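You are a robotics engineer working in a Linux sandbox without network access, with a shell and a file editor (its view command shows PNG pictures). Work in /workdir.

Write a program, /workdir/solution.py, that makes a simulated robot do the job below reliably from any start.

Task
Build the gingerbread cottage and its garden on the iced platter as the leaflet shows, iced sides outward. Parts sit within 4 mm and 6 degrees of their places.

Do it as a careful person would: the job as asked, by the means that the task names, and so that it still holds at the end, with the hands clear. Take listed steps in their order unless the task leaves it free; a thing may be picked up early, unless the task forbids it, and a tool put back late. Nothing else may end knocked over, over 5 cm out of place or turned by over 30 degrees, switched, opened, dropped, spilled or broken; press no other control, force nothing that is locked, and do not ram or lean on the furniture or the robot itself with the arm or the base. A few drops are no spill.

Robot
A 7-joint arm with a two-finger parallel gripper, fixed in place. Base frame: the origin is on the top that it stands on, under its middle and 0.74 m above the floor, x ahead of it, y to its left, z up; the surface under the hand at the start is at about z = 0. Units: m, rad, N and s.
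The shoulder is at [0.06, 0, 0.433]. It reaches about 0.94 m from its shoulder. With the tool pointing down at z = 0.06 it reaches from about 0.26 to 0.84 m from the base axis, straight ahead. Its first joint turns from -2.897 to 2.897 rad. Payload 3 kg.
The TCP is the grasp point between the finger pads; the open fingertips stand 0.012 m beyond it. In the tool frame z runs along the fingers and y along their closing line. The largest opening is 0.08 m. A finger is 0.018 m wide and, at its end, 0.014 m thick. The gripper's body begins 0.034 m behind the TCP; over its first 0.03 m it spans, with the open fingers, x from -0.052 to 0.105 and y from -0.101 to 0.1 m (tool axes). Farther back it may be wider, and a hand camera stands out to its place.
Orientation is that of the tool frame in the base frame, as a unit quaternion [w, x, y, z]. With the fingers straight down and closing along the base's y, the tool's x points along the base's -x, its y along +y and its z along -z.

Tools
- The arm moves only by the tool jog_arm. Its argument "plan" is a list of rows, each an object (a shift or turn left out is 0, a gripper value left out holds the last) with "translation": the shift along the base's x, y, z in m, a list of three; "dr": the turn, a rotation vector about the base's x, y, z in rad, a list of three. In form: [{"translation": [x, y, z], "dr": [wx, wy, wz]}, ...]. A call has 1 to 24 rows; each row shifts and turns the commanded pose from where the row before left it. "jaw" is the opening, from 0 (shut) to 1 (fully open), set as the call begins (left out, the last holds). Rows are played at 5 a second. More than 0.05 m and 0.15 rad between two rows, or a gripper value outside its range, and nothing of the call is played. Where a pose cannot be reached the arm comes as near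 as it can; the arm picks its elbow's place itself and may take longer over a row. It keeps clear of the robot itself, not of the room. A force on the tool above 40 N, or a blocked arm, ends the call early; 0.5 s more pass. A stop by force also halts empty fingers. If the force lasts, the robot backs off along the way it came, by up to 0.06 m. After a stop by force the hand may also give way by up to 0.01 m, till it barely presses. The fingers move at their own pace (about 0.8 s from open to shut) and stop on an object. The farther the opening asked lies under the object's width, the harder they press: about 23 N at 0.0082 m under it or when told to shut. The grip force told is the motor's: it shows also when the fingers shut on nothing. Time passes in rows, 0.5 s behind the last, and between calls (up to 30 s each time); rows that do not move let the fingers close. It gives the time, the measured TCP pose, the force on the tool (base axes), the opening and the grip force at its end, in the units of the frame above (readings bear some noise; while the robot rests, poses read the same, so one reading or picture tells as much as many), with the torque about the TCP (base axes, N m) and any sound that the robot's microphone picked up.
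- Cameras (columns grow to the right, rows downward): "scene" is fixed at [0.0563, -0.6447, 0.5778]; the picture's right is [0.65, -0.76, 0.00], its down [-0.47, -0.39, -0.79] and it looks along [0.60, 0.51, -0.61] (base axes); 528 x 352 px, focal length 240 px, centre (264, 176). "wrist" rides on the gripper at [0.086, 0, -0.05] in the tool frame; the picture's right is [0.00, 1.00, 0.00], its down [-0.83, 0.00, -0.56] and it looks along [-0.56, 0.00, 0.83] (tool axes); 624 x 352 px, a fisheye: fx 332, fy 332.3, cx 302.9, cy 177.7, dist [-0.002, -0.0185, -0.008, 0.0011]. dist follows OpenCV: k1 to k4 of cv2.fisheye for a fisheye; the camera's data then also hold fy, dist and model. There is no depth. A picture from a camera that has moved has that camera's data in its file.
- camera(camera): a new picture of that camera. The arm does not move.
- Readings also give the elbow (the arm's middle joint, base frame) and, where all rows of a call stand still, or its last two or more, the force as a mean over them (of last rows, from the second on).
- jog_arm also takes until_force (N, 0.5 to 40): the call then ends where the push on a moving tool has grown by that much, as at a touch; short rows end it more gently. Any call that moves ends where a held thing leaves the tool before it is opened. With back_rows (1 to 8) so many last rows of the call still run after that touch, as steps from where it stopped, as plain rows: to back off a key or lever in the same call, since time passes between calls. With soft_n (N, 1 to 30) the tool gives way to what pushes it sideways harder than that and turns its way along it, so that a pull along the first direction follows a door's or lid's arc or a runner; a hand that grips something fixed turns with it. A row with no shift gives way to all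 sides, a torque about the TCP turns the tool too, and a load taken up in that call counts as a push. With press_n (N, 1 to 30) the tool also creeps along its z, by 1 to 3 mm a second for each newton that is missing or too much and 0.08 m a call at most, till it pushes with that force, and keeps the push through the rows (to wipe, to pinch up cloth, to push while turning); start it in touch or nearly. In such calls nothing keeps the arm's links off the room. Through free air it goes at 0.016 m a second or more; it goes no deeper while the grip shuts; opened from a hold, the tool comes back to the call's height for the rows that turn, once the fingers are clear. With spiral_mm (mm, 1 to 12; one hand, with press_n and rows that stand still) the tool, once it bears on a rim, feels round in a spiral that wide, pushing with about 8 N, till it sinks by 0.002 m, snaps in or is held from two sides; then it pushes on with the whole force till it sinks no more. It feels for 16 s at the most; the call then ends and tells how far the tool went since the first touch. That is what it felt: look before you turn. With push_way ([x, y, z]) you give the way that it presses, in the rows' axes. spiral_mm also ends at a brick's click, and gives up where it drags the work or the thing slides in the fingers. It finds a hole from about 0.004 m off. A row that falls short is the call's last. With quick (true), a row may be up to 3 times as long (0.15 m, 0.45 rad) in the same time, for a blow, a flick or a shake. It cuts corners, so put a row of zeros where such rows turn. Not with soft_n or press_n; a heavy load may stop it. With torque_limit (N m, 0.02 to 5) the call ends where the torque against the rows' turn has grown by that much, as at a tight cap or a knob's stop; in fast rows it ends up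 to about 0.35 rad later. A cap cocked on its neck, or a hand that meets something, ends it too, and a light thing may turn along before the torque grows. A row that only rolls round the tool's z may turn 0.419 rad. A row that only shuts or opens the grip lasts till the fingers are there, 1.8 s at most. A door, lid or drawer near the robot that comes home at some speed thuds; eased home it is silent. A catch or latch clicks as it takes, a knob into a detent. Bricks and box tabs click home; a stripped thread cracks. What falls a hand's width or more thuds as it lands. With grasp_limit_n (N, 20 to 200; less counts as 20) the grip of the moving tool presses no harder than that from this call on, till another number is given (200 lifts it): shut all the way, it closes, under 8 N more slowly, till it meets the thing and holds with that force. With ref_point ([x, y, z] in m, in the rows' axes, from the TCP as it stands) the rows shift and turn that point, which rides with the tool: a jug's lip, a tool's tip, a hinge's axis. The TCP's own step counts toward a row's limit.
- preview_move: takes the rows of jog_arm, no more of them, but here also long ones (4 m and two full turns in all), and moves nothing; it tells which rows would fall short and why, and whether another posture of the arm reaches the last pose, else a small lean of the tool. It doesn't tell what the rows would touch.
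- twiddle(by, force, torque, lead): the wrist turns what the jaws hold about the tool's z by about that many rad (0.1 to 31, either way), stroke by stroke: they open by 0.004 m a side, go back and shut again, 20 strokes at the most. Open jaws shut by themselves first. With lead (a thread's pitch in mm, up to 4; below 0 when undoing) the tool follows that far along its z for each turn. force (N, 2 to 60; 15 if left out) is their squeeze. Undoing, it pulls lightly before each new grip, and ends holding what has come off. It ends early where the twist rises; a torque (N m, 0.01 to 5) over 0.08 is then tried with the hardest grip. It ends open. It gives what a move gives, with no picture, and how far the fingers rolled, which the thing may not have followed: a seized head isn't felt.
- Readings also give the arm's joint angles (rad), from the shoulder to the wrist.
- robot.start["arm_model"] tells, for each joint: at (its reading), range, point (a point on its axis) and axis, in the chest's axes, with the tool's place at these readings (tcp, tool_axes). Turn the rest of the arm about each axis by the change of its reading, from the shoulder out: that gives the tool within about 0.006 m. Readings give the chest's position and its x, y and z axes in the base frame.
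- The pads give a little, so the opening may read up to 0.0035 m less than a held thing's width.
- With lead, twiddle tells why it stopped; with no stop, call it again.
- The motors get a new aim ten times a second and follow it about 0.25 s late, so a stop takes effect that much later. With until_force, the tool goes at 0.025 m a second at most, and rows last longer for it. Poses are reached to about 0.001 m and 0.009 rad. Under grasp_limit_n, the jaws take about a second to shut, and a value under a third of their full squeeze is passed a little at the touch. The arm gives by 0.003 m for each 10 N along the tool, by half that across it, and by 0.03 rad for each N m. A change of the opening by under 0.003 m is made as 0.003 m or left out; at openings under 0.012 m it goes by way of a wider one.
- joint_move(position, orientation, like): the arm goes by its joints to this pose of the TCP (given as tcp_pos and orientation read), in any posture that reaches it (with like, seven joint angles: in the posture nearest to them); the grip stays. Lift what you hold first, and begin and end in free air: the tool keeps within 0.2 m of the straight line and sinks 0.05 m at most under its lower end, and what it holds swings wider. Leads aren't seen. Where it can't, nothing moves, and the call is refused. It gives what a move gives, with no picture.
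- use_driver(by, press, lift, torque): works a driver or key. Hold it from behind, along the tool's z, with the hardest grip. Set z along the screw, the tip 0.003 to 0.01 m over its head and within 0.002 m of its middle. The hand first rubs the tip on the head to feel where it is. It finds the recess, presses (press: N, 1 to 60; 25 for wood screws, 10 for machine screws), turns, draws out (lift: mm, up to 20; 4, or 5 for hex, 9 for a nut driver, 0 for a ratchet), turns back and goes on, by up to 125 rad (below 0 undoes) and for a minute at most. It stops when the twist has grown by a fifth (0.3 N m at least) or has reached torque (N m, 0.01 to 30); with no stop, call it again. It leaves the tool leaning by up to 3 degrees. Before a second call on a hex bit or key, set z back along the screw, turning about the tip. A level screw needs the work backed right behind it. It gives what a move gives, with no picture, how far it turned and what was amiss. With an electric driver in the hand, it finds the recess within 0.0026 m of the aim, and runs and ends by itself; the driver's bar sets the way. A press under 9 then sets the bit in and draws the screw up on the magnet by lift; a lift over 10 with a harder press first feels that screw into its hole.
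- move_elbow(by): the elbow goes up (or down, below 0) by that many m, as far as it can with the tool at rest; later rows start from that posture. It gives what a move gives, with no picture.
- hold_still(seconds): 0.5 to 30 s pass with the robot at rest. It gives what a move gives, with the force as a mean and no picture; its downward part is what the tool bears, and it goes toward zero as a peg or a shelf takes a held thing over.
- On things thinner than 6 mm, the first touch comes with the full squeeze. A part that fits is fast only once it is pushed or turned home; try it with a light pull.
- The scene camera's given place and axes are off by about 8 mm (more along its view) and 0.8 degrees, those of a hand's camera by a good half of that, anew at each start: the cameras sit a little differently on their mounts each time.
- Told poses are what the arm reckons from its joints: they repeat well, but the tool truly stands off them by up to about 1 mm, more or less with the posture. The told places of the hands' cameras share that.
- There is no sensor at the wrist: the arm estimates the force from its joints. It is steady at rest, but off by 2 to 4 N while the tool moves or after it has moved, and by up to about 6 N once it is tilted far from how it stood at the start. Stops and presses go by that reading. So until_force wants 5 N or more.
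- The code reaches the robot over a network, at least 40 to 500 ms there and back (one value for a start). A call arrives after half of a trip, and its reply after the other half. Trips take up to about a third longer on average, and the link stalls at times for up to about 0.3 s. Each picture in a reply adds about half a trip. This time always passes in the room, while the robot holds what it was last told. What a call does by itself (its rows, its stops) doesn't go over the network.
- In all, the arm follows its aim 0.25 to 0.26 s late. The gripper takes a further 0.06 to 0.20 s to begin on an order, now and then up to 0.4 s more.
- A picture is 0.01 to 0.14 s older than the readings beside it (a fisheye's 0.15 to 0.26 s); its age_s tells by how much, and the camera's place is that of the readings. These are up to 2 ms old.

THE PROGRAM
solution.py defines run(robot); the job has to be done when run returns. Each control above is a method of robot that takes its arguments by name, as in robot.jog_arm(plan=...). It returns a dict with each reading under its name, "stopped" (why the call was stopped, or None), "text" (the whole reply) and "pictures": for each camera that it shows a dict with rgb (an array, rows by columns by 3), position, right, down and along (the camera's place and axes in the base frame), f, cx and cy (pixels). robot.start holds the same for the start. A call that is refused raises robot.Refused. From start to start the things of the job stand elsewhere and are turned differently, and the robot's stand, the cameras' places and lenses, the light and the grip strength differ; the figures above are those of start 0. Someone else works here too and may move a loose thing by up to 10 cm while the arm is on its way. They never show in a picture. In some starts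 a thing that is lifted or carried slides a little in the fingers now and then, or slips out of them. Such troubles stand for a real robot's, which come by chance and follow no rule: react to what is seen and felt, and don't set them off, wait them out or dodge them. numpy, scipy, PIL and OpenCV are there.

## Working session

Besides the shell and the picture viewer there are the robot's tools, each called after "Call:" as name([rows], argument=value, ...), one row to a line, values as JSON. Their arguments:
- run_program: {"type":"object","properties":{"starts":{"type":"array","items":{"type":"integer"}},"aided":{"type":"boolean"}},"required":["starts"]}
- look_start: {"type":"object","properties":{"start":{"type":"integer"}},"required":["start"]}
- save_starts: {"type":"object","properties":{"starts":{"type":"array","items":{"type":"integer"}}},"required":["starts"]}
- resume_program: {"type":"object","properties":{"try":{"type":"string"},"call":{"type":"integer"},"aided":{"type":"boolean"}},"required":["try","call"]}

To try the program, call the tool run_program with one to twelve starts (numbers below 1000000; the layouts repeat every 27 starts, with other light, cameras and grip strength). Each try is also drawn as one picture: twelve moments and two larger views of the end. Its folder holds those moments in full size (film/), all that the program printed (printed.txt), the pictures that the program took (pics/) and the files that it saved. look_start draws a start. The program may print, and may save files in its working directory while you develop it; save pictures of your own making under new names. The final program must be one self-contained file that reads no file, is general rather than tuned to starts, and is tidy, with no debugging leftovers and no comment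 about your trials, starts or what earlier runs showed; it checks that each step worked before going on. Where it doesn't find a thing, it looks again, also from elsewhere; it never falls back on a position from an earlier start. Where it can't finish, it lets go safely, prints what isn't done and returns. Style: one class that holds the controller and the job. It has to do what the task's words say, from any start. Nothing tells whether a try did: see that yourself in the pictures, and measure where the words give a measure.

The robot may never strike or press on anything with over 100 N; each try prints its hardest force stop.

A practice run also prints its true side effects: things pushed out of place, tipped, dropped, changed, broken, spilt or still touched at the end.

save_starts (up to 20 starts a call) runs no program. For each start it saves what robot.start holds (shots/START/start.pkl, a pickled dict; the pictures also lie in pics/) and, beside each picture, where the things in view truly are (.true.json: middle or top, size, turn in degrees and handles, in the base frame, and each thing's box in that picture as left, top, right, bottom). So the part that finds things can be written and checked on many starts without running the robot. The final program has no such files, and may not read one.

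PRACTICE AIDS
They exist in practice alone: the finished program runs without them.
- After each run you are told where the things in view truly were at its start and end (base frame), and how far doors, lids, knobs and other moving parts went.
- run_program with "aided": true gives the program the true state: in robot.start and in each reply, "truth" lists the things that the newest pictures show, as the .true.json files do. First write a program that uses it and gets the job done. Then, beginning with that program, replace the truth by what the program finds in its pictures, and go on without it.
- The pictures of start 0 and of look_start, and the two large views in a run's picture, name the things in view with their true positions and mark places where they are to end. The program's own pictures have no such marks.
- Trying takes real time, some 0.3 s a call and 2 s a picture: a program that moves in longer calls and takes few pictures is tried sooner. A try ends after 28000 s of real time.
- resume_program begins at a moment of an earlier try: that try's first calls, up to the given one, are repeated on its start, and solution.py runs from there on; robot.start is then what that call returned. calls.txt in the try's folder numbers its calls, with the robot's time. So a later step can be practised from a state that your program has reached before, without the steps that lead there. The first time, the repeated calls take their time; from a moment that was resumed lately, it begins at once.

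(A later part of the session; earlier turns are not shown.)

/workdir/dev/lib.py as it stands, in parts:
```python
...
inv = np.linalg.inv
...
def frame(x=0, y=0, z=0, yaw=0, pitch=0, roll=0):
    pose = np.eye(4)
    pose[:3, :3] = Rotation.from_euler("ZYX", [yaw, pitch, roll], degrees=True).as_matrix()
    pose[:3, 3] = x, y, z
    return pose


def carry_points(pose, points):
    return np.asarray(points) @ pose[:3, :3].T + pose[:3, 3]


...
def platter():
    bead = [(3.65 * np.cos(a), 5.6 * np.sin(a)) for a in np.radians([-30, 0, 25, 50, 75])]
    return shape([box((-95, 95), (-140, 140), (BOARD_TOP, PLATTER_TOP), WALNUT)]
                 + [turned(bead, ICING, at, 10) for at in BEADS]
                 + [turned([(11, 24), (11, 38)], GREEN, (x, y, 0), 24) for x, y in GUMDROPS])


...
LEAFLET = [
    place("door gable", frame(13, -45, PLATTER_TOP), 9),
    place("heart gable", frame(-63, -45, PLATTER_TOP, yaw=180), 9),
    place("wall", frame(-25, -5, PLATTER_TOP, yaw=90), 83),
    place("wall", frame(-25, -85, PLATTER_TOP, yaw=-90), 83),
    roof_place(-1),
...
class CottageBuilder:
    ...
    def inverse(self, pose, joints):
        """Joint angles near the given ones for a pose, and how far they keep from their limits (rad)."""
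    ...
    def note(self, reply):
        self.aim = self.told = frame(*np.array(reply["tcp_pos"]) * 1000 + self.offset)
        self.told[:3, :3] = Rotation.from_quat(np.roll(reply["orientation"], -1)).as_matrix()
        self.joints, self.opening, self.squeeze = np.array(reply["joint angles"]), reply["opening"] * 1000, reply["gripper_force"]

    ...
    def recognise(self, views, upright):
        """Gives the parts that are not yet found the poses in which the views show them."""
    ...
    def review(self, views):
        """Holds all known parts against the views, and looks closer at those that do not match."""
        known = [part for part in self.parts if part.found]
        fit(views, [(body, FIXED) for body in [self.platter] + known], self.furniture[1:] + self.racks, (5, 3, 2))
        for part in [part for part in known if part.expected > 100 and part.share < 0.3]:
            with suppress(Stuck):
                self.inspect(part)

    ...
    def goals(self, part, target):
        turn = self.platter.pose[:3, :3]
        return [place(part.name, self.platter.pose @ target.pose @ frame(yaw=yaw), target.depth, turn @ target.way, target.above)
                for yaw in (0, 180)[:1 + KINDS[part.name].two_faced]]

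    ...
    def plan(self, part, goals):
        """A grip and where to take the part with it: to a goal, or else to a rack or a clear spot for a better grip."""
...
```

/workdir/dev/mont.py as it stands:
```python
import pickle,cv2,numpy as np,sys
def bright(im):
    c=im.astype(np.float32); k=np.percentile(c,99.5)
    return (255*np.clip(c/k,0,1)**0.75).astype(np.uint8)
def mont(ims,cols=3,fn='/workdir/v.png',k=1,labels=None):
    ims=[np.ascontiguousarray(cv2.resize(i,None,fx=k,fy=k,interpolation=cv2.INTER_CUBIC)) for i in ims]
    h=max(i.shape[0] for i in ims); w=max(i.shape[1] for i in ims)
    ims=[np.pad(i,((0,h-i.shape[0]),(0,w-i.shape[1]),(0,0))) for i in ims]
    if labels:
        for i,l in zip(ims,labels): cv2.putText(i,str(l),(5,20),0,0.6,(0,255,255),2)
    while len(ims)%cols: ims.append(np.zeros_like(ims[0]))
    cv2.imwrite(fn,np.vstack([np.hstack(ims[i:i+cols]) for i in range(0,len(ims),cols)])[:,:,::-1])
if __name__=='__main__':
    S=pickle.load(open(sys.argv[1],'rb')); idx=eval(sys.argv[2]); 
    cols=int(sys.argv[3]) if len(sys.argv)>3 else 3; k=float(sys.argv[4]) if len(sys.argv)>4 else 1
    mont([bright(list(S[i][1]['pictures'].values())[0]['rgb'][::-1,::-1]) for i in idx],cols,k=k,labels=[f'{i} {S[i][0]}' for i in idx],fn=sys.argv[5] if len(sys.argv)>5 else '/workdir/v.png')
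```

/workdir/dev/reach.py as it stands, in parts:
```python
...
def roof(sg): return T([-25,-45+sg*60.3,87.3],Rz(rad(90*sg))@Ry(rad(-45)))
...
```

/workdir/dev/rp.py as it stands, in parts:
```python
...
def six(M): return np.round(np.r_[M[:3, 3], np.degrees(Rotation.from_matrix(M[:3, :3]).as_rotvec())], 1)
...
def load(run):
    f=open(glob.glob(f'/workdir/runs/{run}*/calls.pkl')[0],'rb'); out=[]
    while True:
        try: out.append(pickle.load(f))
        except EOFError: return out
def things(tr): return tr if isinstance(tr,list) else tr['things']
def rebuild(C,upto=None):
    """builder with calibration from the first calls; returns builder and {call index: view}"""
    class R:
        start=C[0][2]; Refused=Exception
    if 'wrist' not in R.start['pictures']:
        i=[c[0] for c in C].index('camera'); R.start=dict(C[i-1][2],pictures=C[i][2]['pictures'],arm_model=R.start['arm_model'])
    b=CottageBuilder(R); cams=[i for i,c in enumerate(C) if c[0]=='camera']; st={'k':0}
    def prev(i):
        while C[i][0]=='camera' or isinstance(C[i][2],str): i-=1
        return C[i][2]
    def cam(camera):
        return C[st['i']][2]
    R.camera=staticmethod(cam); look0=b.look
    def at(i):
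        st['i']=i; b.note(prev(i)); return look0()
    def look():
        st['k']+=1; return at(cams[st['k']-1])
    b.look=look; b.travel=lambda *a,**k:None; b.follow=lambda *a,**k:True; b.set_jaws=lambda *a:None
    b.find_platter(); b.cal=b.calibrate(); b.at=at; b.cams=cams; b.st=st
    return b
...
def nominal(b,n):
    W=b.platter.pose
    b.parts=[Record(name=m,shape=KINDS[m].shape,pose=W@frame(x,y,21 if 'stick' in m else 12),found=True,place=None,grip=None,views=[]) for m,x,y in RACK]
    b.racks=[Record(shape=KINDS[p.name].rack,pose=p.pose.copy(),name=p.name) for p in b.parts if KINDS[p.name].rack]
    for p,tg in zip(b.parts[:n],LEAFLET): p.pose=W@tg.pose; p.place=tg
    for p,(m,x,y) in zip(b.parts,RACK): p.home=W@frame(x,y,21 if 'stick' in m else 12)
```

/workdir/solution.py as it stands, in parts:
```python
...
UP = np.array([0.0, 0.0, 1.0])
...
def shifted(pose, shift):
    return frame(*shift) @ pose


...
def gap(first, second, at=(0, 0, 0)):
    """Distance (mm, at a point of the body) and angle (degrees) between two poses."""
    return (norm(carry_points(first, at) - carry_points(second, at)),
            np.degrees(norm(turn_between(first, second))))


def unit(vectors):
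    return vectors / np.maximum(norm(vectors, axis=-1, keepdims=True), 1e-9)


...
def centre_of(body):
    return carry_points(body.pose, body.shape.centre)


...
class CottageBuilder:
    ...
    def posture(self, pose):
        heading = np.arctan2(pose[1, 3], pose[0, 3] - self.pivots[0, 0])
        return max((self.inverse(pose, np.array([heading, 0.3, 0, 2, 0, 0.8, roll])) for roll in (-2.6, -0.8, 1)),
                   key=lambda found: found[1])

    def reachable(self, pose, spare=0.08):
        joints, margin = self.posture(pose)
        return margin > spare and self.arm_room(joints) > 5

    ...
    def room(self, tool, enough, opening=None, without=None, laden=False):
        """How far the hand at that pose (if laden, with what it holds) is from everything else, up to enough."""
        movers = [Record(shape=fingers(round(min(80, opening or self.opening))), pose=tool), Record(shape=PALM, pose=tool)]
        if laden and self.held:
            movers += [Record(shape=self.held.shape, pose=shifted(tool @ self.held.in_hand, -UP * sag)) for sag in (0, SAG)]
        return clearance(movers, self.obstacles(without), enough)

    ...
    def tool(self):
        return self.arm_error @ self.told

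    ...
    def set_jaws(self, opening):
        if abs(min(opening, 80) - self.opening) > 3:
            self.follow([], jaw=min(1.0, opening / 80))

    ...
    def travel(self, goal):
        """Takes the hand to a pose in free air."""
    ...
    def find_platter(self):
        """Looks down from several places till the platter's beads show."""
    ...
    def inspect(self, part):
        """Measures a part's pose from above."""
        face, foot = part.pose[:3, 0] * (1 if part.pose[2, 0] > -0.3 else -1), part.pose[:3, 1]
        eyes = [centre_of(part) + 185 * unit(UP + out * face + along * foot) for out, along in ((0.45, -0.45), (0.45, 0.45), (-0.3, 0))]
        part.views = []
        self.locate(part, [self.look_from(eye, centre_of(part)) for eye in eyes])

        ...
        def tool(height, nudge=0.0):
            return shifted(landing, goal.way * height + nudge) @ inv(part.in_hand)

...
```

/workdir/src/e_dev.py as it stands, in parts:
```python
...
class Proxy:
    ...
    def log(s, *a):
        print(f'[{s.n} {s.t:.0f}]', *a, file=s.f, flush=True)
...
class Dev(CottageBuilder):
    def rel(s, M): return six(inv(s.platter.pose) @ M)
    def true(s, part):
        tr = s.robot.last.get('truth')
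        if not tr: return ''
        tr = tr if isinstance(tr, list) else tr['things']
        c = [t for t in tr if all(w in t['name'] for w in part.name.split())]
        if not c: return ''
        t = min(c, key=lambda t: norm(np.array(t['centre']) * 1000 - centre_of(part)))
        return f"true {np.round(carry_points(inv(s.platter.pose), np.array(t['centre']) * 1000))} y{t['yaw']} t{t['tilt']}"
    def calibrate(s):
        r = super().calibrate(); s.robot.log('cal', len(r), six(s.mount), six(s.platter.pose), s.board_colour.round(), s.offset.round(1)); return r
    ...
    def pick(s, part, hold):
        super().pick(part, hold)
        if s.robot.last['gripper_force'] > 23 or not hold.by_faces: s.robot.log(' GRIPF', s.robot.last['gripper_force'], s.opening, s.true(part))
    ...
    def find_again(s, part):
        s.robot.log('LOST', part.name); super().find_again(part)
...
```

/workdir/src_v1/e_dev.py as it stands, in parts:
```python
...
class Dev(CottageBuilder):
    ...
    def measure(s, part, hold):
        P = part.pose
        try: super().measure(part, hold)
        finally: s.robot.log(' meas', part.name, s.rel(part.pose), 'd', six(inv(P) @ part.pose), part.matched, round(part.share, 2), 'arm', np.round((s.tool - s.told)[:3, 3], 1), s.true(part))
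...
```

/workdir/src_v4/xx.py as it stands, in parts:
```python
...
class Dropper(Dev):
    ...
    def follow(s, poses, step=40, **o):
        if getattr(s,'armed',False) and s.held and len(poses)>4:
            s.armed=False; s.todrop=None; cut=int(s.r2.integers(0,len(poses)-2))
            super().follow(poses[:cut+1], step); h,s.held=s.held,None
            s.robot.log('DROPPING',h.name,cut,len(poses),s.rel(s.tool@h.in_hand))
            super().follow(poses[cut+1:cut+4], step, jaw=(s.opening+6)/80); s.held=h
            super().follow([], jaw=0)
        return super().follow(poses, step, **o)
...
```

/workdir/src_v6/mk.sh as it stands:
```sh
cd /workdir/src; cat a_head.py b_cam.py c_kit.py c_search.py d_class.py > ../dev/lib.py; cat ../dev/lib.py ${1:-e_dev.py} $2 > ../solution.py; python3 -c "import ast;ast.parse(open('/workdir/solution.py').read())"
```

```bash
cd /workdir/dev; cat > t60.py <<'E'
from rp import *
C=load('037_start217')
for i in range(88,97):
    n,k,r=C[i]
    if isinstance(r,str): print(i,n,'REF',r[:200]); continue
    if n=='camera': print(i,n); continue
    print(i,n,len(k.get('plan',[])),np.round(np.array(r['tcp_pos'])*1000,1),np.round(r['joint angles'],2),r['stopped'],r['text'][-330:].replace('\n','|') if i>92 else '')
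print(C[0][2]['arm_model']['range'])
E
OMP_NUM_THREADS=1 python3 t60.py | cut -c1-520; cat ../src/x6.py ../src/x0.py
```

```text
88 jog_arm 4 [389.8  50.4 230.5] [-0.35 -0.22  0.58  2.92  0.29  0.43  1.52] None 
89 joint_move 0 [385.3  57.3 229.9] [-0.11  0.03  0.26  2.59  0.04  1.03  0.14] None 
90 jog_arm 3 [366.9  55.  192.2] [-0.11  0.1   0.26  2.66  0.02  0.89  0.15] None 
91 camera
92 jog_arm 3 [367.1  55.  192.3] [-0.11  0.1   0.26  2.66  0.02  0.89  0.15] None 
93 jog_arm 9 [385.6  57.9 396.7] [-0.09 -0.31  0.23  2.44  0.09  1.5   0.09] None |wrist_torque: [0.22, -0.15, 0.05]|opening: 0.0262|gripper_force: 0.0|joint angles: [-0.093, -0.309, 0.232, 2.443, 0.091, 1.504, 0.091]|elbow: [0.0419, 0.0209, 0.7578]|joints allow a turn about the tool's z of: [2.094, -3.84]|chest position: [0.0002, 0.0001, 0.4331]|chest axes: [[1.0, 0.0, 0.0], [0.0, 1.0, 0.0], [0.0, 0.0, 1.0]]
94 joint_move 0 [571.5  94.6 394.7] [-1.14  1.43  1.89  2.1  -1.28  1.78 -3.64] None 002, 0.729, 0.684, -0.006]|wrist_force: [1.3, 1.5, -0.1]|wrist_torque: [-0.06, 0.03, 0.09]|opening: 0.0262|gripper_force: 0.0|joint angles: [-1.143, 1.431, 1.892, 2.096, -1.285, 1.784, -3.644]|elbow: [0.2602, -0.2489, 0.5029]|chest position: [0.0002, 0.0001, 0.4331]|chest axes: [[1.0, 0.0, 0.0], [0.0, 1.0, 0.0], [0.0, 0.0, 1.0]]
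95 jog_arm 23 [367.9  55.3 156.7] [-1.68  1.31  1.34  2.83 -1.71  1.25 -3.56] None  -3.564]|elbow: [0.106, -0.3171, 0.4978]|out of reach, approached as far as the arm can: row 20 (row 20: the arm would meet the robot's body; short by 0.015 m and 0.0 rad)|joints allow a turn about the tool's z of: [0.0, 0.0]|chest position: [0.0002, 0.0001, 0.4331]|chest axes: [[1.0, 0.0, 0.0], [0.0, 1.0, 0.0], [0.0, 0.0, 1.0]]
96 jog_arm 18 [534.4  85.  157.2] [-1.25  1.41  1.36  2.31 -1.59  1.31 -3.65] None ]|elbow: [0.237, -0.272, 0.4661]|out of reach, approached as far as the arm can: row 12 (row 12: joint 7 at its end (1 is at the shoulder); short by 0.011 m and 0.0 rad)|joints allow a turn about the tool's z of: [5.585, 0.0]|chest position: [0.0002, 0.0001, 0.4331]|chest axes: [[1.0, 0.0, 0.0], [0.0, 1.0, 0.0], [0.0, 0.0, 1.0]]
[[-2.86234, 2.86234], [-1.72788, 1.72788], [-2.86234, 2.86234], [0.10472, 3.03687], [-2.86234, 2.86234], [-0.57596, 3.12414], [-3.64774, 2.07694]]

class Dropper(Dev):
    todrop=None
    def put(s, part, goal):
        s.armed = s.todrop is not None and part.name == s.todrop
        try: return super().put(part, goal)
        finally: s.armed=False
    def follow(s, poses, step=40, **o):
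        if getattr(s,'armed',False) and s.held and len(poses)>4:
            s.armed=False; s.todrop=None; cut=int(s.r2.integers(0,len(poses)-2))
            super().follow(poses[:cut+1], step); h,s.held=s.held,None
            s.robot.log('DROPPING',h.name,cut,len(poses),s.rel(s.tool@h.in_hand))
            super().follow(poses[cut+1:cut+4], step, jaw=(s.opening+6)/80); s.held=h
            super().follow([], jaw=0)
        return super().follow(poses, step, **o)
def run(robot):
    global TRIES
    np.set_printoptions(suppress=True, linewidth=200); P = Proxy(robot); b = Dropper(P); TRIES=9; ALL=list(LEAFLET); res=[]
    b.find_platter(); b.calibrate(); nominal(b); b.r2=np.random.default_rng(int(abs(b.mount[0,3])*1e5))
    for group in GROUPS:
        for k in group:
            target=ALL[k]; b.todrop=None if target.name=='roof' else target.name; n0=P.n; ok=False
            for _ in range(TRIES if 'lolli' not in target.name else 6):
                try: b.advance(target)
                except (Stuck,Dropped) as e:
                    if 'no grip' in str(e) or 'not found' in str(e): break
                except BaseException: P.log(traceback.format_exc()); break
                ok=any(p.place is target or ('lolli' in p.name and p.name==target.name and p.found and b.leans_in(p,target)) for p in b.parts)
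                if ok: break
            res.append(f'{k}:{"ok" if ok else "FAIL"}({P.n-n0})'); P.log('RESULT',res[-1])
            if not ok:
                with suppress(Stuck,Dropped):
                    if b.held: b.put_back(b.held)
                b.held=None; b.parts=[p for p in b.parts if p.found]
                for p in b.parts:
                    if p.name==target.name and not p.place and gap(p.pose,p.home)[0]>10: p.name0=p.name; b.racks.append(Record(shape=p.shape,pose=p.pose)); b.parts.remove(p); break
                break
    print(' '.join(res))
GROUPS=[range(7),(7,8),(9,),(10,),(11,),(12,)]

RACK=[('door gable',-5,-285),('heart gable',-85,-285),('wall',0,250),('wall',80,250),('roof',80,-285),('roof',160,-285),('candy stick',165,0),('forked tree',-85,210),('arched tree',-85,315),('fence',160,210),('fence',160,315),('yellow lollipop',0,360),('pink lollipop',80,360)]
def nominal(b):
    W=b.platter.pose
    b.parts=[Record(name=m,shape=KINDS[m].shape,pose=W@frame(x,y,21 if 'stick' in m else 12),found=True,place=None,grip=None,views=[]) for m,x,y in RACK]
    for p in b.parts: p.home=p.pose
    b.racks=[Record(shape=KINDS[p.name].rack,pose=p.pose.copy(),name=p.name) for p in b.parts if KINDS[p.name].rack]
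def tr(P,name):
    t=P.last['truth']; t=t if isinstance(t,list) else t['things']; c=[x for x in t if all(w in x['name'] for w in name.split())]
    return c[0] if c else {'tilt':-1}
```

```bash
cd /workdir/runs; grep -h -E "meas (yel|pink)" 03[0-7]*/log.txt | grep -E "true \[ ?[2-7][0-9]\. +(6|7|8|1[012])[0-9]\. " | sed -E 's/.*meas ([a-z]+) lollipop.*true \[ *([0-9]+)\. +([0-9]+)\. .*t([0-9]+)$/\1 \2 \3 \4/' | awk '$4>6{x=($1=="yellow")?60:40; y=($1=="yellow")?75:118; printf "(%d,%d)%d ", $2-x,$3-y,$4}'; ls /workdir/runs | cut -c1-3 | uniq -c | tr '\n' ' '
```

```text
(6,-3)14 (7,-3)16 (8,-2)16 (8,-1)17 (8,-1)17 (8,-1)17 (8,-1)17 (8,-1)17 (8,-1)17 (8,-1)17 (8,-1)17 (2,5)10 (2,5)10 (1,5)11 (-7,3)17 (-7,3)17 (1,7)13 (1,7)13 (-2,7)13 (-2,7)13 (5,1)12 (6,0)12 (6,0)12 (6,0)12 (6,0)12 (6,0)12 (-6,1)14 (-6,2)14 (-7,0)14 (-7,-1)15 (-7,-1)15 (-7,-1)15 (4,4)12 (6,0)14 (7,-1)15 (7,-1)15 (7,-1)15 (7,0)15 (7,0)15 (1,5)12 (1,5)12 (-5,2)12 (-5,2)12 (-5,3)12 (-5,2)12 (-5,3)12 (-5,3)12 (-5,3)12 (2,5)12 (2,5)12 (-1,-6)12 (-1,-6)12 (6,-4)15 (6,-4)15 (-6,-2)12 (-7,0)13 (-7,0)13 (-7,0)13 (-7,0)13 (-7,0)13 (-6,-3)12 (-7,1)12 (-7,0)13 (-7,2)12 (-7,2)12 (4,-3)12 (5,0)13 (5,0)13 (5,0)13 (5,0)13 (-1,6)10 (-1,6)10 (-4,4)11 (-5,4)12 (-5,4)12 (-5,4)12 (5,-2)12 (4,-2)12 (5,-2)12 (4,-2)12 (4,-2)12 (-1,-3)10 (-1,-3)10 (0,-4)11 (0,-4)10 (0,-4)11 (0,-4)11 (0,-4)11 (0,-4)10 (0,-4)11 (0,-4)11 (0,-4)11 (0,-4)11 (0,-4)10 (0,-4)10 (0,-4)10 (0,-4)10 (0,-4)10 (0,-4)11 (1,5)10 (1,5)10 (1,-5)10 (1,-5)10 (1,-5)10 (1,-5)10 (-3,-2)11 (-3,-2)11 (1,5)10 (1,5)10 (1,-5)10 (1,-5)10 (1,5)10 (1,5)10 (1,-5)10 (1,-5)10 (1,5)10 (1,5)10 (1,-5)10 (1,-5)10 (1,-5)10 (1,-5)10 (1,5)10 (-2,5)10 (-2,5)10 (-2,-5)11 (-2,-5)11 (-7,3)13 (-7,3)13 (-2,-5)11 (-2,-5)11 (0,-6)11 (0,-6)11 (1,5)12 (1,5)12 (0,-6)12 (0,-6)12 (1,4)12 (1,4)12 (-1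,-6)11 (-1,-6)11 (2,4)12 (2,4)12 (1,-7)12 (1,-7)12 (2,4)12 (2,4)12 (2,-7)12 (1,-4)10 (1,-4)10 (1,5)10 (1,5)10 (-3,-2)10 (-3,-2)10 (1,5)10 (1,5)10 (1,5)10 (1,5)10 (1,5)10 (1,5)10 (1,5)10 (1,5)10 (2,-4)10 (2,-4)10 (1,5)10 (1,5)10 (1,5)10 (1,5)10 (2,-4)10 (2,-4)10 (2,-4)10 (0,-5)10 (0,-5)10 (0,-5)11 (0,-5)11 (0,-5)11 (0,-5)11 (-4,-3)12 (-4,-3)12 (0,-5)11 (0,-5)11 (-5,3)12 (-5,3)12 (-1,-5)10 (-1,-5)10 (0,-5)11 (0,-5)11 (-1,-5)10 (-1,-5)10 (0,-5)11 (0,-5)11 (0,5)11 (0,5)11 (0,-4)11 (0,-4)11 (0,5)10 (0,5)10 (-1,-4)11 (-1,-4)11 (-1,-5)10 (-1,-5)10 (-1,-5)10 (-1,-5)10 (-1,5)11 (-1,5)11 (-5,-3)12 (-5,-3)12 (-1,-5)11 (-1,-5)11 (-1,5)11 (-1,5)11 (-1,-5)11 (-1,-5)11 (0,-5)11 (0,-5)11 (0,5)11 (0,5)11 (0,-5)11 (0,-5)11 (0,6)10 (0,6)10 (0,-4)10 (0,-4)10 (0,6)11 (0,6)11 (-5,-2)12 (-5,-2)12 (0,-4)11 (0,-4)11 (0,6)11 (0,6)11 (0,-4)11 (0,-4)11 (1,6)11 (1,6)11 (1,-4)11 (1,-4)11 (1,6)11 (1,6)11 (1,-4)11 (1,-4)11 (2,6)11 (2,6)11 (2,-4)11 (5,3)11 (5,3)11 (-15,45)11 (-15,45)11 (-19,38)10 (-19,38)10 (6,-4)11 (6,-4)11 (2,-6)10 (2,-6)10 (2,2)10 (2,2)10 (6,-6)11 (6,-6)11 (6,-7)11 (6,-7)11 (-17,44)10 (-17,44)10 (2,-8)10 (2,-8)10 (-17,44)10 (-17,44)10 (-17,35)10 (-17,35)10 (-18,44)10 (-18,44)10 (-18,34)10 (-18,34)10 (-22,41)11 (-22,41)11 (-18,34)10 (-18,34)10 (-18,44)10 (-18,44)10 (-18,35)10 (-18,35)10 (-20,49)10 (-20,49)10 (-20,49)11 (-20,49)11 (-20,39)11 (-20,39)11 (0,4)11 (0,4)11 (0,-6)11 (0,-6)11 (0,-6)11 (0,-6)11 (0,3)11 (0,3)11 (0,3)11 (0,3)11 (0,-7)11 (0,-7)11 (-1,2)10 (-1,2)10 (0,-8)11 (0,-8)11 (-15,37)12 (-15,37)12 (-1,-9)11 (-1,-9)11 (-16,43)12 (-16,43)12 (-27,40)16 (-27,40)16 (-21,45)11 (-21,45)11 (-25,37)12 (-25,37)12 (-21,36)11 (-21,36)11 (-22,45)11 (-22,45)11 (-15,37)15 (-15,37)15 (-22,35)11 (-22,35)11 (-21,45)11 (-21,45)11 (-26,37)12 (-26,37)12 (-26,37)12 (-21,48)11 (-21,48)11 (-15,41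)13 (-15,41)13 (0,6)11 (0,6)11 (-20,48)11 (-20,48)11 (-19,39)10 (-19,39)10 (-20,49)11 (-20,49)11 (-20,39)11 (-20,39)11 (-4,3)12 (-4,3)12 (-3,-3)11 (-3,-3)11 (-3,-3)11 (-3,-3)11 (6,3)12 (6,3)12 (-18,49)11 (-18,49)11 (-23,40)12 (-23,40)12 (2,5)11 (2,5)11 (2,-3)10 (2,-3)10 (2,-4)11 (2,-4)11 (-17,38)11 (-17,38)11 (-12,40)12 (-12,40)12 (-17,38)10 (-17,38)10 (0,6)10 (0,6)10 (-16,41)12 (-16,41)12 (1,5)10 (1,5)10 (1,5)10 (1,5)10 (1,-5)10 (1,-5)10 (1,4)10 (1,4)10 (1,5)10 (1,5)10 (1,-5)10 (1,-5)10 (1,4)10 (1,4)10 (2,4)10 (2,4)10 (2,-5)10 (2,-5)10 (2,4)10 (2,4)10 (2,-6)10 (0,-4)10 (0,-4)10 (1,-4)10 (1,-4)10 (0,4)10 (0,4)10 (1,4)10 (1,4)10 (1,6)10 (1,6)10 (5,-1)10 (5,-1)10 (0,5)10 (0,5)10 (1,6)10 (1,6)10 (0,7)10 (0,7)10 (0,-3)10 (0,-3)10 (3,-2)10 (3,-2)10 (-1,5)10 (-1,5)10 (2,-3)10 (2,-3)10 (1,6)10 (1,6)10 (-2,-3)10 (-2,-3)10 (1,6)10 (-5,-3)11 (-5,-3)11 (0,-6)11 (0,-6)11 (-1,4)10 (-1,4)10 (-5,-4)12 (-5,-4)12 (-7,1)14 (-7,1)14 (0,4)10 (0,4)10 (-1,-6)11 (-1,-6)11 (3,3)11 (3,3)11 (-1,-6)11 (-1,-6)11 (1,-6)10 (0,-5)10 (0,-5)10 (0,5)10 (0,5)10 (0,-4)10 (0,-4)10 (-6,-2)13 (-6,-2)13 (6,-1)14 (6,-1)14 (0,7)11 (0,7)11 (-5,-1)12 (-5,-1)12 (0,7)11 (0,7)11 (-1,-3)11 (-1,-3)11 (0,-4)11 (0,-4)11 (-1,5)10 (-1,5)10 (-1,-4)11 (-1,-4)11 (-5,-2)12 (5,2)10 (5,2)10 (-4,1)11 (-4,1)11 (-4,-1)11 (-4,-1)11 (-4,0)11 (-4,0)11 (-2,4)10 (-2,4)10 (5,-2)11 (5,-2)11 (-3,3)11 (-3,3)11 (4,-4)10 (4,-4)10 (-2,4)10 (-2,4)10 (7,0)12 (7,0)12 (7,1)11 (7,1)11 (5,3)10 (5,3)10 (-2,4)10 (5,2)10 (5,2)10 (-2,-3)9 (-2,-3)9 (5,0)10 (5,0)10 (3,-3)9 (3,-3)9 (-2,-3)10 (-2,-3)10 (-2,5)9 (-2,5)9 (-5,0)10 (-5,0)10 (5,1)10 (5,1)10 (-5,2)10 (-5,2)10 (5,0)10 (5,0)10 (-5,2)10 (-5,2)10 (-2,-3)9 (-2,-3)9 (5,0)10 (5,0)10 (1,5)10 (1,5)10 (3,-3)9 (3,-3)9 (5,3)10 (5,3)10 (5,2)10 (5,2)10 (3,-4)9 (-6,0)12 (-6,0)12 (6,-1)12 (6,-1)12 (-6,2)13 (-6,2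)13 (-2,-4)10 (-2,-4)10 (-6,2)14 (-6,2)14 (-2,-4)10 (-2,-4)10 (-7,-1)14 (-7,-1)14 (-6,-1)14 (-6,-1)14 (-6,-1)14 (-6,-1)14 (3,5)10 (3,5)10 (8,0)15 (8,0)15 (1,-4)10 (1,-4)10 (7,-1)15 (7,-1)15 (6,-2)14 (6,-2)14 (-7,-2)14 (-7,-2)14 (-7,2)14 (-7,2)14 (-2,-4)10 (-2,-4)10 (6,-2)15 (5,2)12 (5,2)12 (-6,2)13 (-6,2)13 (6,3)14 (6,3)14 (4,-2)11 (4,-2)11 (6,-1)14 (6,-1)14 (-6,0)14 (-6,0)14 (-4,-2)14 (-4,-2)14 (8,1)14 (8,1)14 (0,-3)10 (0,-3)10 (3,5)10 (3,5)10 (-1,-3)10 (-1,-3)10 (8,2)14 (8,2)14 (-4,-2)14 (-4,-2)14 (9,1)16 (9,1)16 (0,-4)10 (0,-4)10 (-5,-2)15 (-5,-2)15 (-4,3)15 (2,4)9 (5,-2)10 (-2,-4)10 (-4,1)10 (-4,1)10 (0,4)10 (-3,-3)10 (3,-4)10 (5,1)10 (-3,3)10 (4,3)10 (5,-2)10 (-3,-3)10 (2,-4)9 (5,1)10 (-1,4)9 (-3,-2)10 (3,-4)10 (3,-4)10 (1,-5)10 (5,2)10 (-2,3)10 (-4,-1)11 (2,4)9 (5,-3)10 (-3,-4)10 (-4,0)11 (5,-2)10 (-2,-4)10 (-4,0)11 (-2,-6)10 (-7,-1)14 (5,0)13 (-4,3)10 (-7,-1)14 (2,-5)10 (5,0)13 (-2,3)10 (-7,-1)14 (-6,-4)13 (1,-5)10 (5,1)13 (-3,3)10 (-7,-1)13 (3,-4)11 (-3,-5)10 (-7,-2)14 (1,-5)10 (5,1)13 (-4,3)10 (-7,-1)13 (1,-5)10 (5,0)13 (-7,-2)13 (2,-5)10 (4,1)13 (-3,3)10 (-7,-1)14 (3,2)11 (-2,4)10 (7,-1)13 (-2,3)10 (-5,0)14 (5,2)11 (0,4)11 (0,4)11 (-9,-2)20 (-9,-2)20 (-9,-2)20 (5,1)21 (5,1)21 (5,0)18 (5,0)18 (6,-2)20 (6,-2)20 (-3,4)12 (-3,4)12 (-2,-7)12 (-2,-7)12 (1,-4)10 (1,-4)10 (1,6)11 (1,6)11 (1,-4)10 (1,-4)10 (0,-3)10 (0,-3)10 (-1,-4)11 (-1,-4)11       1 002       1 004       1 005       1 006       4 007       1 008       1 009       6 010       1 011       3 012      12 013       1 014      10 015       1 016       1 017       1 018       1 019       1 020       1 021       9 022       1 023       1 024       1 025       1 026       1 027       1 028       6 029      11 030       6 031       4 032       5 033       4 034       4 035       3 036      12 037 
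```

```bash
cd /workdir/dev; cat > t61.py <<'E'
from rp import *
C=load('037_start217'); b=rebuild(C); nominal(b,1)
p=b.parts[1]; b.note(C[92][2])
h,g=b.plan(p,b.goals(p,LEAFLET[1])); T=p.pose@h.pose
print(six(T))
for back in (0,30,45,55):
    X=T@frame(z=-back)
    heading = np.arctan2(X[1, 3], X[0, 3] - b.pivots[0, 0])
    for roll in (-2.6,-0.8,1): print(back,roll,*b.inverse(X,np.array([heading, 0.3, 0, 2, 0, 0.8, roll])))
    print('near',*b.inverse(X,b.joints))
for i in range(83,93):
    n,k,r=C[i]
    if n!='camera': print(i,n,np.round(np.array(r['tcp_pos'])*1000,1),np.round(r['joint angles'],2), [l for l in r['text'].split('\n') if 'reach' in l])
E
OMP_NUM_THREADS=1 python3 t61.py | cut -c1-320
```

```text
[334.4  50.5 103.8 127.2 127.3   0. ]
0 -2.6 [ 0.61  0.49 -0.67  2.79 -1.44 -0.3  -3.28] -1
0 -0.8 [-0.15  0.44  0.57  2.84  1.25 -0.25  0.71] 0.19341218491520484
0 1 [-0.15  0.44  0.57  2.84  1.25 -0.25  0.71] 0.19295087744188422
near [-0.14  0.44  0.56  2.84  1.26 -0.24  0.7 ] 0.195880385424541
30 -2.6 [-0.83  0.3   0.65  2.88 -1.45  0.18 -3.47] 0.15919906560859287
30 -0.8 [ 0.75  0.23 -0.25  2.9   1.29  0.06  0.79] 0.13453530528693625
30 1 [ 0.76  0.23 -0.26  2.9   1.29  0.06  0.79] 0.13491411746347204
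near [ 0.77  0.23 -0.27  2.9   1.29  0.06  0.79] 0.13591138952166837
45 -2.6 [-1.41  0.47  1.18  2.9  -1.48  0.43 -3.52] 0.12771937175924997
45 -0.8 [ 0.98  0.15 -0.5   2.97  1.04  0.08  1.01] 0.06864124342911948
45 1 [ 0.98  0.15 -0.51  2.97  1.04  0.08  1.01] 0.06923802711705429
near [ 0.99  0.15 -0.51  2.97  1.05  0.09  1.01] 0.0697100449023198
55 -2.6 [-1.62  0.7   1.34  2.92 -1.53  0.67 -3.54] 0.10495525296388175
55 -0.8 [ 1.18  0.08 -0.77  3.02  0.75  0.08  1.24] 0.015005846049279903
55 1 [ 1.19  0.08 -0.78  3.02  0.75  0.08  1.23] 0.015636112835757388
near [ 1.16  0.08 -0.75  3.02  0.72  0.08  1.25] 0.012111575714194522
84 jog_arm [447.5 289.4 230.4] [ 0.64  0.26 -0.04  2.26  0.23  0.89  0.43] []
85 joint_move [389.   49.6 229.5] [-0.3  -0.22  0.52  2.93  0.28  0.4   1.52] []
86 jog_arm [389.7  50.2 160.3] [-0.39  0.13  0.44  2.89 -0.39  0.15  2.  ] []
88 jog_arm [389.8  50.4 230.5] [-0.35 -0.22  0.58  2.92  0.29  0.43  1.52] []
89 joint_move [385.3  57.3 229.9] [-0.11  0.03  0.26  2.59  0.04  1.03  0.14] []
90 jog_arm [366.9  55.  192.2] [-0.11  0.1   0.26  2.66  0.02  0.89  0.15] []
92 jog_arm [367.1  55.  192.3] [-0.11  0.1   0.26  2.66  0.02  0.89  0.15] []
```

```bash
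cd /workdir/dev; cat > t62.py <<'E'
from rp import *
import resource
C=load('037_start203'); b=rebuild(C); nominal(b,9)
cams=[i for i in b.cams if i>388]; print(cams)
views=[b.at(i) for i in cams]
p=b.parts[9]; p.found=False
for t in things(C[-1][2]['truth']):
    if 'fence' in t['name']: print(t['name'],carry_points(inv(b.platter.pose),np.array(t['centre'])*1000),t['yaw'],t['tilt'])
t=time.time(); b.review(views); print(time.time()-t)
r=b.recognise(views,False); print(time.time()-t,[(q.name,six(inv(b.platter.pose)@q.pose),q.share) for q in r],resource.getrusage(0).ru_maxrss)
E
OMP_NUM_THREADS=1 timeout 500 python3 t62.py | cut -c1-320
```

```text
[392, 394, 397, 400, 402]
gingerbread fence [107.12 121.98  40.07] 165.0 20
gingerbread fence [159.84 314.06  31.02] 90.0 0
1.28562593460083
9.232405424118042 [('fence', array([101.1, 123.7,  22.6,  14.5,  15.8,  75.3]), np.float64(0.8290909090909091))] 545204
```

```bash
cd /workdir; cp -r src src_v7; python3 - <<'E'
import json,glob
for f in sorted(glob.glob('/workdir/shots/*/pics/*scene*.true.json'))[:14]:
    d=json.load(open(f)); d=d if isinstance(d,list) else d['things']
    print(f.split('/')[3],[ (t['size']) for t in d if 'roof' in t['name']][:1],[ (t['size']) for t in d if 'lolli' in t['name']][:1])
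E
cat > src/x12.py <<'E'

def run(robot):
    np.set_printoptions(suppress=True, linewidth=200); P = Proxy(robot); b = Dev(P)
    b.find_platter(); b.calibrate(); nominal(b); W=b.platter.pose; roof=b.parts[5]
    def say(m): P.log(m, 'tool', b.rel(b.tool)[:3], 'op', round(b.opening,1), 'sq', b.squeeze, 'F', P.last.get('wrist_force'), b.true(roof))
    hold,_=b.plan(roof,b.goals(roof,LEAFLET[4])); b.measure(roof,hold); b.pick(roof,hold)
    pose=W@frame(136,-223,12+4,yaw=90)@frame(pitch=30)
    b.travel(shifted(pose,25*UP)@inv(roof.in_hand)); b.follow([pose@inv(roof.in_hand)],3); b.held=None; b.follow([],jaw=.4); b.follow([b.tool@frame(z=-60)],8)
    say('laid'); roof.found=False; roof.pose=W@frame(136,-225,16,yaw=90,pitch=90)
    b.find_again(roof); b.inspect(roof); say('found')
    def down(at, closing):
        c=unit(closing*(1,1,0)); opts=[]
        for s in (1,-1):
            T=frame(*at); T[:3,:3]=np.array([np.cross(s*c,-UP),s*c,-UP]).T; opts.append(T)
        return max(opts,key=lambda T:(b.reachable(T),b.room(T,20,80,roof)>2,b.posture(T)[1]))
    def axes():
        c=centre_of(roof); y=roof.pose[:3,1]*np.sign(roof.pose[:3,1]@W[:3,0]); z=roof.pose[:3,2]*np.sign(roof.pose[:3,2]@W[:3,1]); return c,y,z
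    # corner grips
    for d,skew in ((26,0),(26,-8),(15,0)):
        c,y,z=axes(); corner=c+60*y+40.5*z; bis=-unit(y*np.cos(np.radians(45+skew))+z*np.sin(np.radians(45+skew))); at=corner+d*bis; at[2]=W[2,3]+12+13
        T=down(at,np.cross(bis,UP)); b.set_jaws(80); b.travel(shifted(T,30*UP)); b.follow([T],4,until_force=10); say('at corner')
        b.follow([],jaw=0,grasp_limit_n=20); say('closed'); 
        if b.opening>10:
            b.follow([shifted(T,25*UP)],3); say('lifted'); b.follow([]); b.follow([]); say('later'); b.follow([shifted(T,1*UP)],3,until_force=10)
        b.follow([],jaw=1); b.follow([shifted(T,40*UP)],8); say('left'); b.set_jaws(25)
        try: b.inspect(roof)
        except Stuck: b.find_again(roof)
    # drag
    for press in (0.8,2.0):
        c,y,z=axes(); T=down(c+UP*(3.7+12),z); b.set_jaws(20); b.travel(shifted(T,20*UP)); b.follow([shifted(T,-press*UP)],2); say('pressing')
        goal=W@np.array([134,-184,0,1]); mv=(goal[:3]-c)*(1,1,0)+(W[:3,0]*-12 if press<1 else 0)
        b.follow([shifted(T,mv-press*UP)],2); say(f'dragged {(inv(W)[:3,:3]@mv).round(1)}'); b.follow([shifted(b.tool,30*UP)],5); roof.pose=shifted(roof.pose,mv)
        try: b.inspect(roof)
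        except Stuck: b.find_again(roof)
    # wedge
    for force,off in ((12,0),(25,0),(25,.5),(25,-.5)):
        c,y,z=axes(); at=c+off*z; at[2]=W[2,3]+12+13
        T=down(at,z); b.follow([],jaw=1); b.travel(shifted(T,30*UP)); b.follow([shifted(T,10*UP)],4); b.follow([T],1,until_force=force); say(f'wedge {force} {off}')
        if gap(b.tool,T)[0]<3:
            b.follow([],jaw=0,grasp_limit_n=20); say('closed'); b.follow([shifted(T,25*UP)],3); say('lifted'); b.follow([shifted(T,1*UP)],3,until_force=10); b.follow([],jaw=1)
        b.follow([shifted(T,30*UP)],8); say('left')
    P.log('end')
E
cat src/x0.py src/x12.py > src/xx.py; sh src/mk.sh e_dev.py xx.py; python3 -m pyflakes solution.py 2>/dev/null | head -5
```

```text
0 [[0.12, 0.008, 0.081]] [[0.026, 0.008, 0.068]]
1 [[0.12, 0.008, 0.081]] [[0.026, 0.008, 0.068]]
10 [[0.12, 0.008, 0.081]] [[0.026, 0.008, 0.068]]
11 [[0.12, 0.008, 0.081]] [[0.026, 0.008, 0.068]]
12 [[0.12, 0.008, 0.081]] [[0.026, 0.008, 0.068]]
13 [[0.12, 0.008, 0.081]] [[0.026, 0.008, 0.068]]
14 [[0.12, 0.008, 0.081]] [[0.026, 0.008, 0.068]]
15 [[0.12, 0.008, 0.081]] [[0.026, 0.008, 0.068]]
16 [[0.12, 0.008, 0.081]] [[0.026, 0.008, 0.068]]
17 [[0.12, 0.008, 0.081]] [[0.026, 0.008, 0.068]]
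18 [[0.12, 0.008, 0.081]] [[0.026, 0.008, 0.068]]
19 [[0.12, 0.008, 0.081]] [[0.026, 0.008, 0.068]]
2 [[0.12, 0.008, 0.081]] [[0.026, 0.008, 0.068]]
20 [[0.12, 0.008, 0.081]] [[0.026, 0.008, 0.068]]
```

Call:
run_program(starts=[22,9,0], aided=true)

```text
start 22: the program crashed; ended at 302 s after 141 calls; force stops 1, the hardest at 45 N; side effects: none; picture: runs/038_start22/film.png
truly, at the start (base frame, m): gingerbread door gable middle [0.465, -0.05, 0.071], turned 90.0 degrees; gingerbread heart gable middle [0.385, -0.05, 0.071], turned 90.0 degrees; gingerbread wall middle [0.47, 0.485, 0.045], turned 90.0 degrees; gingerbread wall middle [0.55, 0.485, 0.045], turned 90.0 degrees; gingerbread roof middle [0.55, -0.05, 0.053], turned 90.0 degrees; gingerbread roof middle [0.63, -0.05, 0.053], turned 90.0 degrees; striped candy stick middle [0.635, 0.235, 0.027], turned 179.0 degrees; forked gingerbread tree middle [0.385, 0.445, 0.056], turned 90.0 degrees; arched gingerbread tree middle [0.385, 0.55, 0.056], turned 90.0 degrees; gingerbread fence middle [0.63, 0.445, 0.031], turned 90.0 degrees; gingerbread fence middle [0.63, 0.55, 0.031], turned 90.0 degrees; yellow flower lollipop middle [0.47, 0.595, 0.046], turned 90.0 degrees; pink flower lollipop middle [0.55, 0.595, 0.046], turned 90.0 degrees; gingerbread cottage leaflet middle [0.222, 0.249, 0.133], turned 92.0 degrees; iced platter middle [0.47, 0.235, 0.025], turned 90.0 degrees; green pastry board middle [0.51, 0.235, 0.014], turned 90.0 degrees
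truly, at the end (base frame, m): gingerbread door gable middle [0.46, -0.059, 0.071], turned 89.0 degrees; gingerbread heart gable middle [0.38, -0.058, 0.071], turned 89.0 degrees; gingerbread wall middle [0.471, 0.476, 0.045], turned 89.0 degrees; gingerbread wall middle [0.551, 0.475, 0.045], turned 89.0 degrees; gingerbread roof middle [0.545, -0.065, 0.052], turned 90.0 degrees; gingerbread roof middle [0.572, 0.043, 0.016], turned 170.0 degrees; striped candy stick middle [0.633, 0.225, 0.027], turned 179.0 degrees; forked gingerbread tree middle [0.386, 0.437, 0.056], turned 89.0 degrees; arched gingerbread tree middle [0.387, 0.542, 0.056], turned 89.0 degrees; green pastry board middle [0.508, 0.225, 0.014], turned 89.0 degrees; iced platter middle [0.47, 0.234, 0.025], turned 91.0 degrees; gingerbread cottage leaflet middle [0.222, 0.249, 0.133], turned 92.0 degrees
Traceback (most recent call last):
  File "solution.py", line 1530, in run
    c,y,z=axes(); T=down(c+UP*(3.7+12),z); b.set_jaws(20); b.travel(shifted(T,20*UP)); b.follow([shifted(T,-press*UP)],2); say('pressing')
                                                           ~~~~~~~~^^^^^^^^^^^^^^^^^^
  File "solution.py", line 889, in travel
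    raise Stuck("the hand did not get to where it should")
<run_path>.Stuck: the hand did not get to where it should

start 9: the program ran to its end; ended at 584 s after 316 calls; force stops 4, the hardest at 74 N; side effects: gc roof0 broken; picture: runs/038_start9/film.png
truly, at the start (base frame, m): gingerbread door gable middle [0.465, 0.0, 0.071], turned 90.0 degrees; gingerbread heart gable middle [0.385, 0.0, 0.071], turned 90.0 degrees; gingerbread wall middle [0.47, 0.535, 0.045], turned 90.0 degrees; gingerbread wall middle [0.55, 0.535, 0.045], turned 90.0 degrees; gingerbread roof middle [0.55, 0.0, 0.053], turned 90.0 degrees; gingerbread roof middle [0.63, 0.0, 0.053], turned 90.0 degrees; striped candy stick middle [0.635, 0.285, 0.027], turned 179.0 degrees; forked gingerbread tree middle [0.385, 0.495, 0.056], turned 90.0 degrees; arched gingerbread tree middle [0.385, 0.6, 0.056], turned 90.0 degrees; gingerbread fence middle [0.63, 0.495, 0.031], turned 90.0 degrees; gingerbread fence middle [0.63, 0.6, 0.031], turned 90.0 degrees; iced platter middle [0.47, 0.285, 0.025], turned 90.0 degrees; green pastry board middle [0.51, 0.285, 0.014], turned 90.0 degrees
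truly, at the end (base frame, m): gingerbread door gable middle [0.464, -0.002, 0.071], turned 90.0 degrees; gingerbread heart gable middle [0.384, -0.001, 0.071], turned 90.0 degrees; gingerbread wall middle [0.47, 0.533, 0.045], turned 90.0 degrees; gingerbread roof middle [0.566, -0.01, 0.048], turned 90.0 degrees; gingerbread roof middle [0.548, 0.094, 0.016], turned 177.0 degrees; striped candy stick middle [0.635, 0.284, 0.027], turned 180.0 degrees; forked gingerbread tree middle [0.385, 0.494, 0.056], turned 90.0 degrees; arched gingerbread tree middle [0.385, 0.599, 0.056], turned 90.0 degrees; green pastry board middle [0.51, 0.283, 0.014], turned 90.0 degrees; iced platter middle [0.469, 0.285, 0.025], turned 90.0 degrees; gingerbread cottage leaflet middle [0.225, 0.223, 0.133], turned 91.0 degrees

start 0: the program crashed; ended at 288 s after 137 calls; force stops 1, the hardest at 40 N; side effects: gc roof0 is still touched; picture: runs/038_start0/film.png
truly, at the start (base frame, m): gingerbread door gable middle [0.515, -0.05, 0.071], turned 90.0 degrees; gingerbread heart gable middle [0.435, -0.05, 0.071], turned 90.0 degrees; gingerbread wall middle [0.52, 0.485, 0.045], turned 90.0 degrees; gingerbread wall middle [0.6, 0.485, 0.045], turned 90.0 degrees; gingerbread roof middle [0.6, -0.05, 0.053], turned 90.0 degrees; gingerbread roof middle [0.68, -0.05, 0.053], turned 90.0 degrees; striped candy stick middle [0.685, 0.235, 0.027], turned 179.0 degrees; forked gingerbread tree middle [0.435, 0.445, 0.056], turned 90.0 degrees; arched gingerbread tree middle [0.435, 0.55, 0.056], turned 90.0 degrees; gingerbread fence middle [0.68, 0.445, 0.031], turned 90.0 degrees; gingerbread fence middle [0.68, 0.55, 0.031], turned 90.0 degrees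; yellow flower lollipop middle [0.52, 0.595, 0.046], turned 90.0 degrees; pink flower lollipop middle [0.6, 0.595, 0.046], turned 90.0 degrees; gingerbread cottage leaflet middle [0.251, 0.218, 0.133], turned 85.0 degrees; iced platter middle [0.52, 0.235, 0.025], turned 90.0 degrees; green pastry board middle [0.56, 0.235, 0.014], turned 90.0 degrees
truly, at the end (base frame, m): gingerbread door gable middle [0.511, -0.06, 0.071], turned 89.0 degrees; gingerbread heart gable middle [0.431, -0.059, 0.071], turned 89.0 degrees; gingerbread wall middle [0.523, 0.475, 0.045], turned 89.0 degrees; gingerbread wall middle [0.603, 0.474, 0.045], turned 89.0 degrees; gingerbread roof middle [0.595, -0.066, 0.052], turned 90.0 degrees; gingerbread roof middle [0.624, 0.042, 0.016], turned 170.0 degrees; striped candy stick middle [0.685, 0.223, 0.027], turned 179.0 degrees; forked gingerbread tree middle [0.438, 0.436, 0.056], turned 89.0 degrees; arched gingerbread tree middle [0.439, 0.541, 0.056], turned 89.0 degrees; gingerbread fence middle [0.682, 0.433, 0.031], turned 89.0 degrees; gingerbread fence middle [0.684, 0.538, 0.031], turned 89.0 degrees; green pastry board middle [0.56, 0.224, 0.014], turned 89.0 degrees; iced platter middle [0.521, 0.233, 0.025], turned 91.0 degrees; gingerbread cottage leaflet middle [0.251, 0.218, 0.133], turned 85.0 degrees
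Traceback (most recent call last):
  File "solution.py", line 1530, in run
    c,y,z=axes(); T=down(c+UP*(3.7+12),z); b.set_jaws(20); b.travel(shifted(T,20*UP)); b.follow([shifted(T,-press*UP)],2); say('pressing')
                                                           ~~~~~~~~^^^^^^^^^^^^^^^^^^
  File "solution.py", line 889, in travel
    raise Stuck("the hand did not get to where it should")
<run_path>.Stuck: the hand did not get to where it should
```

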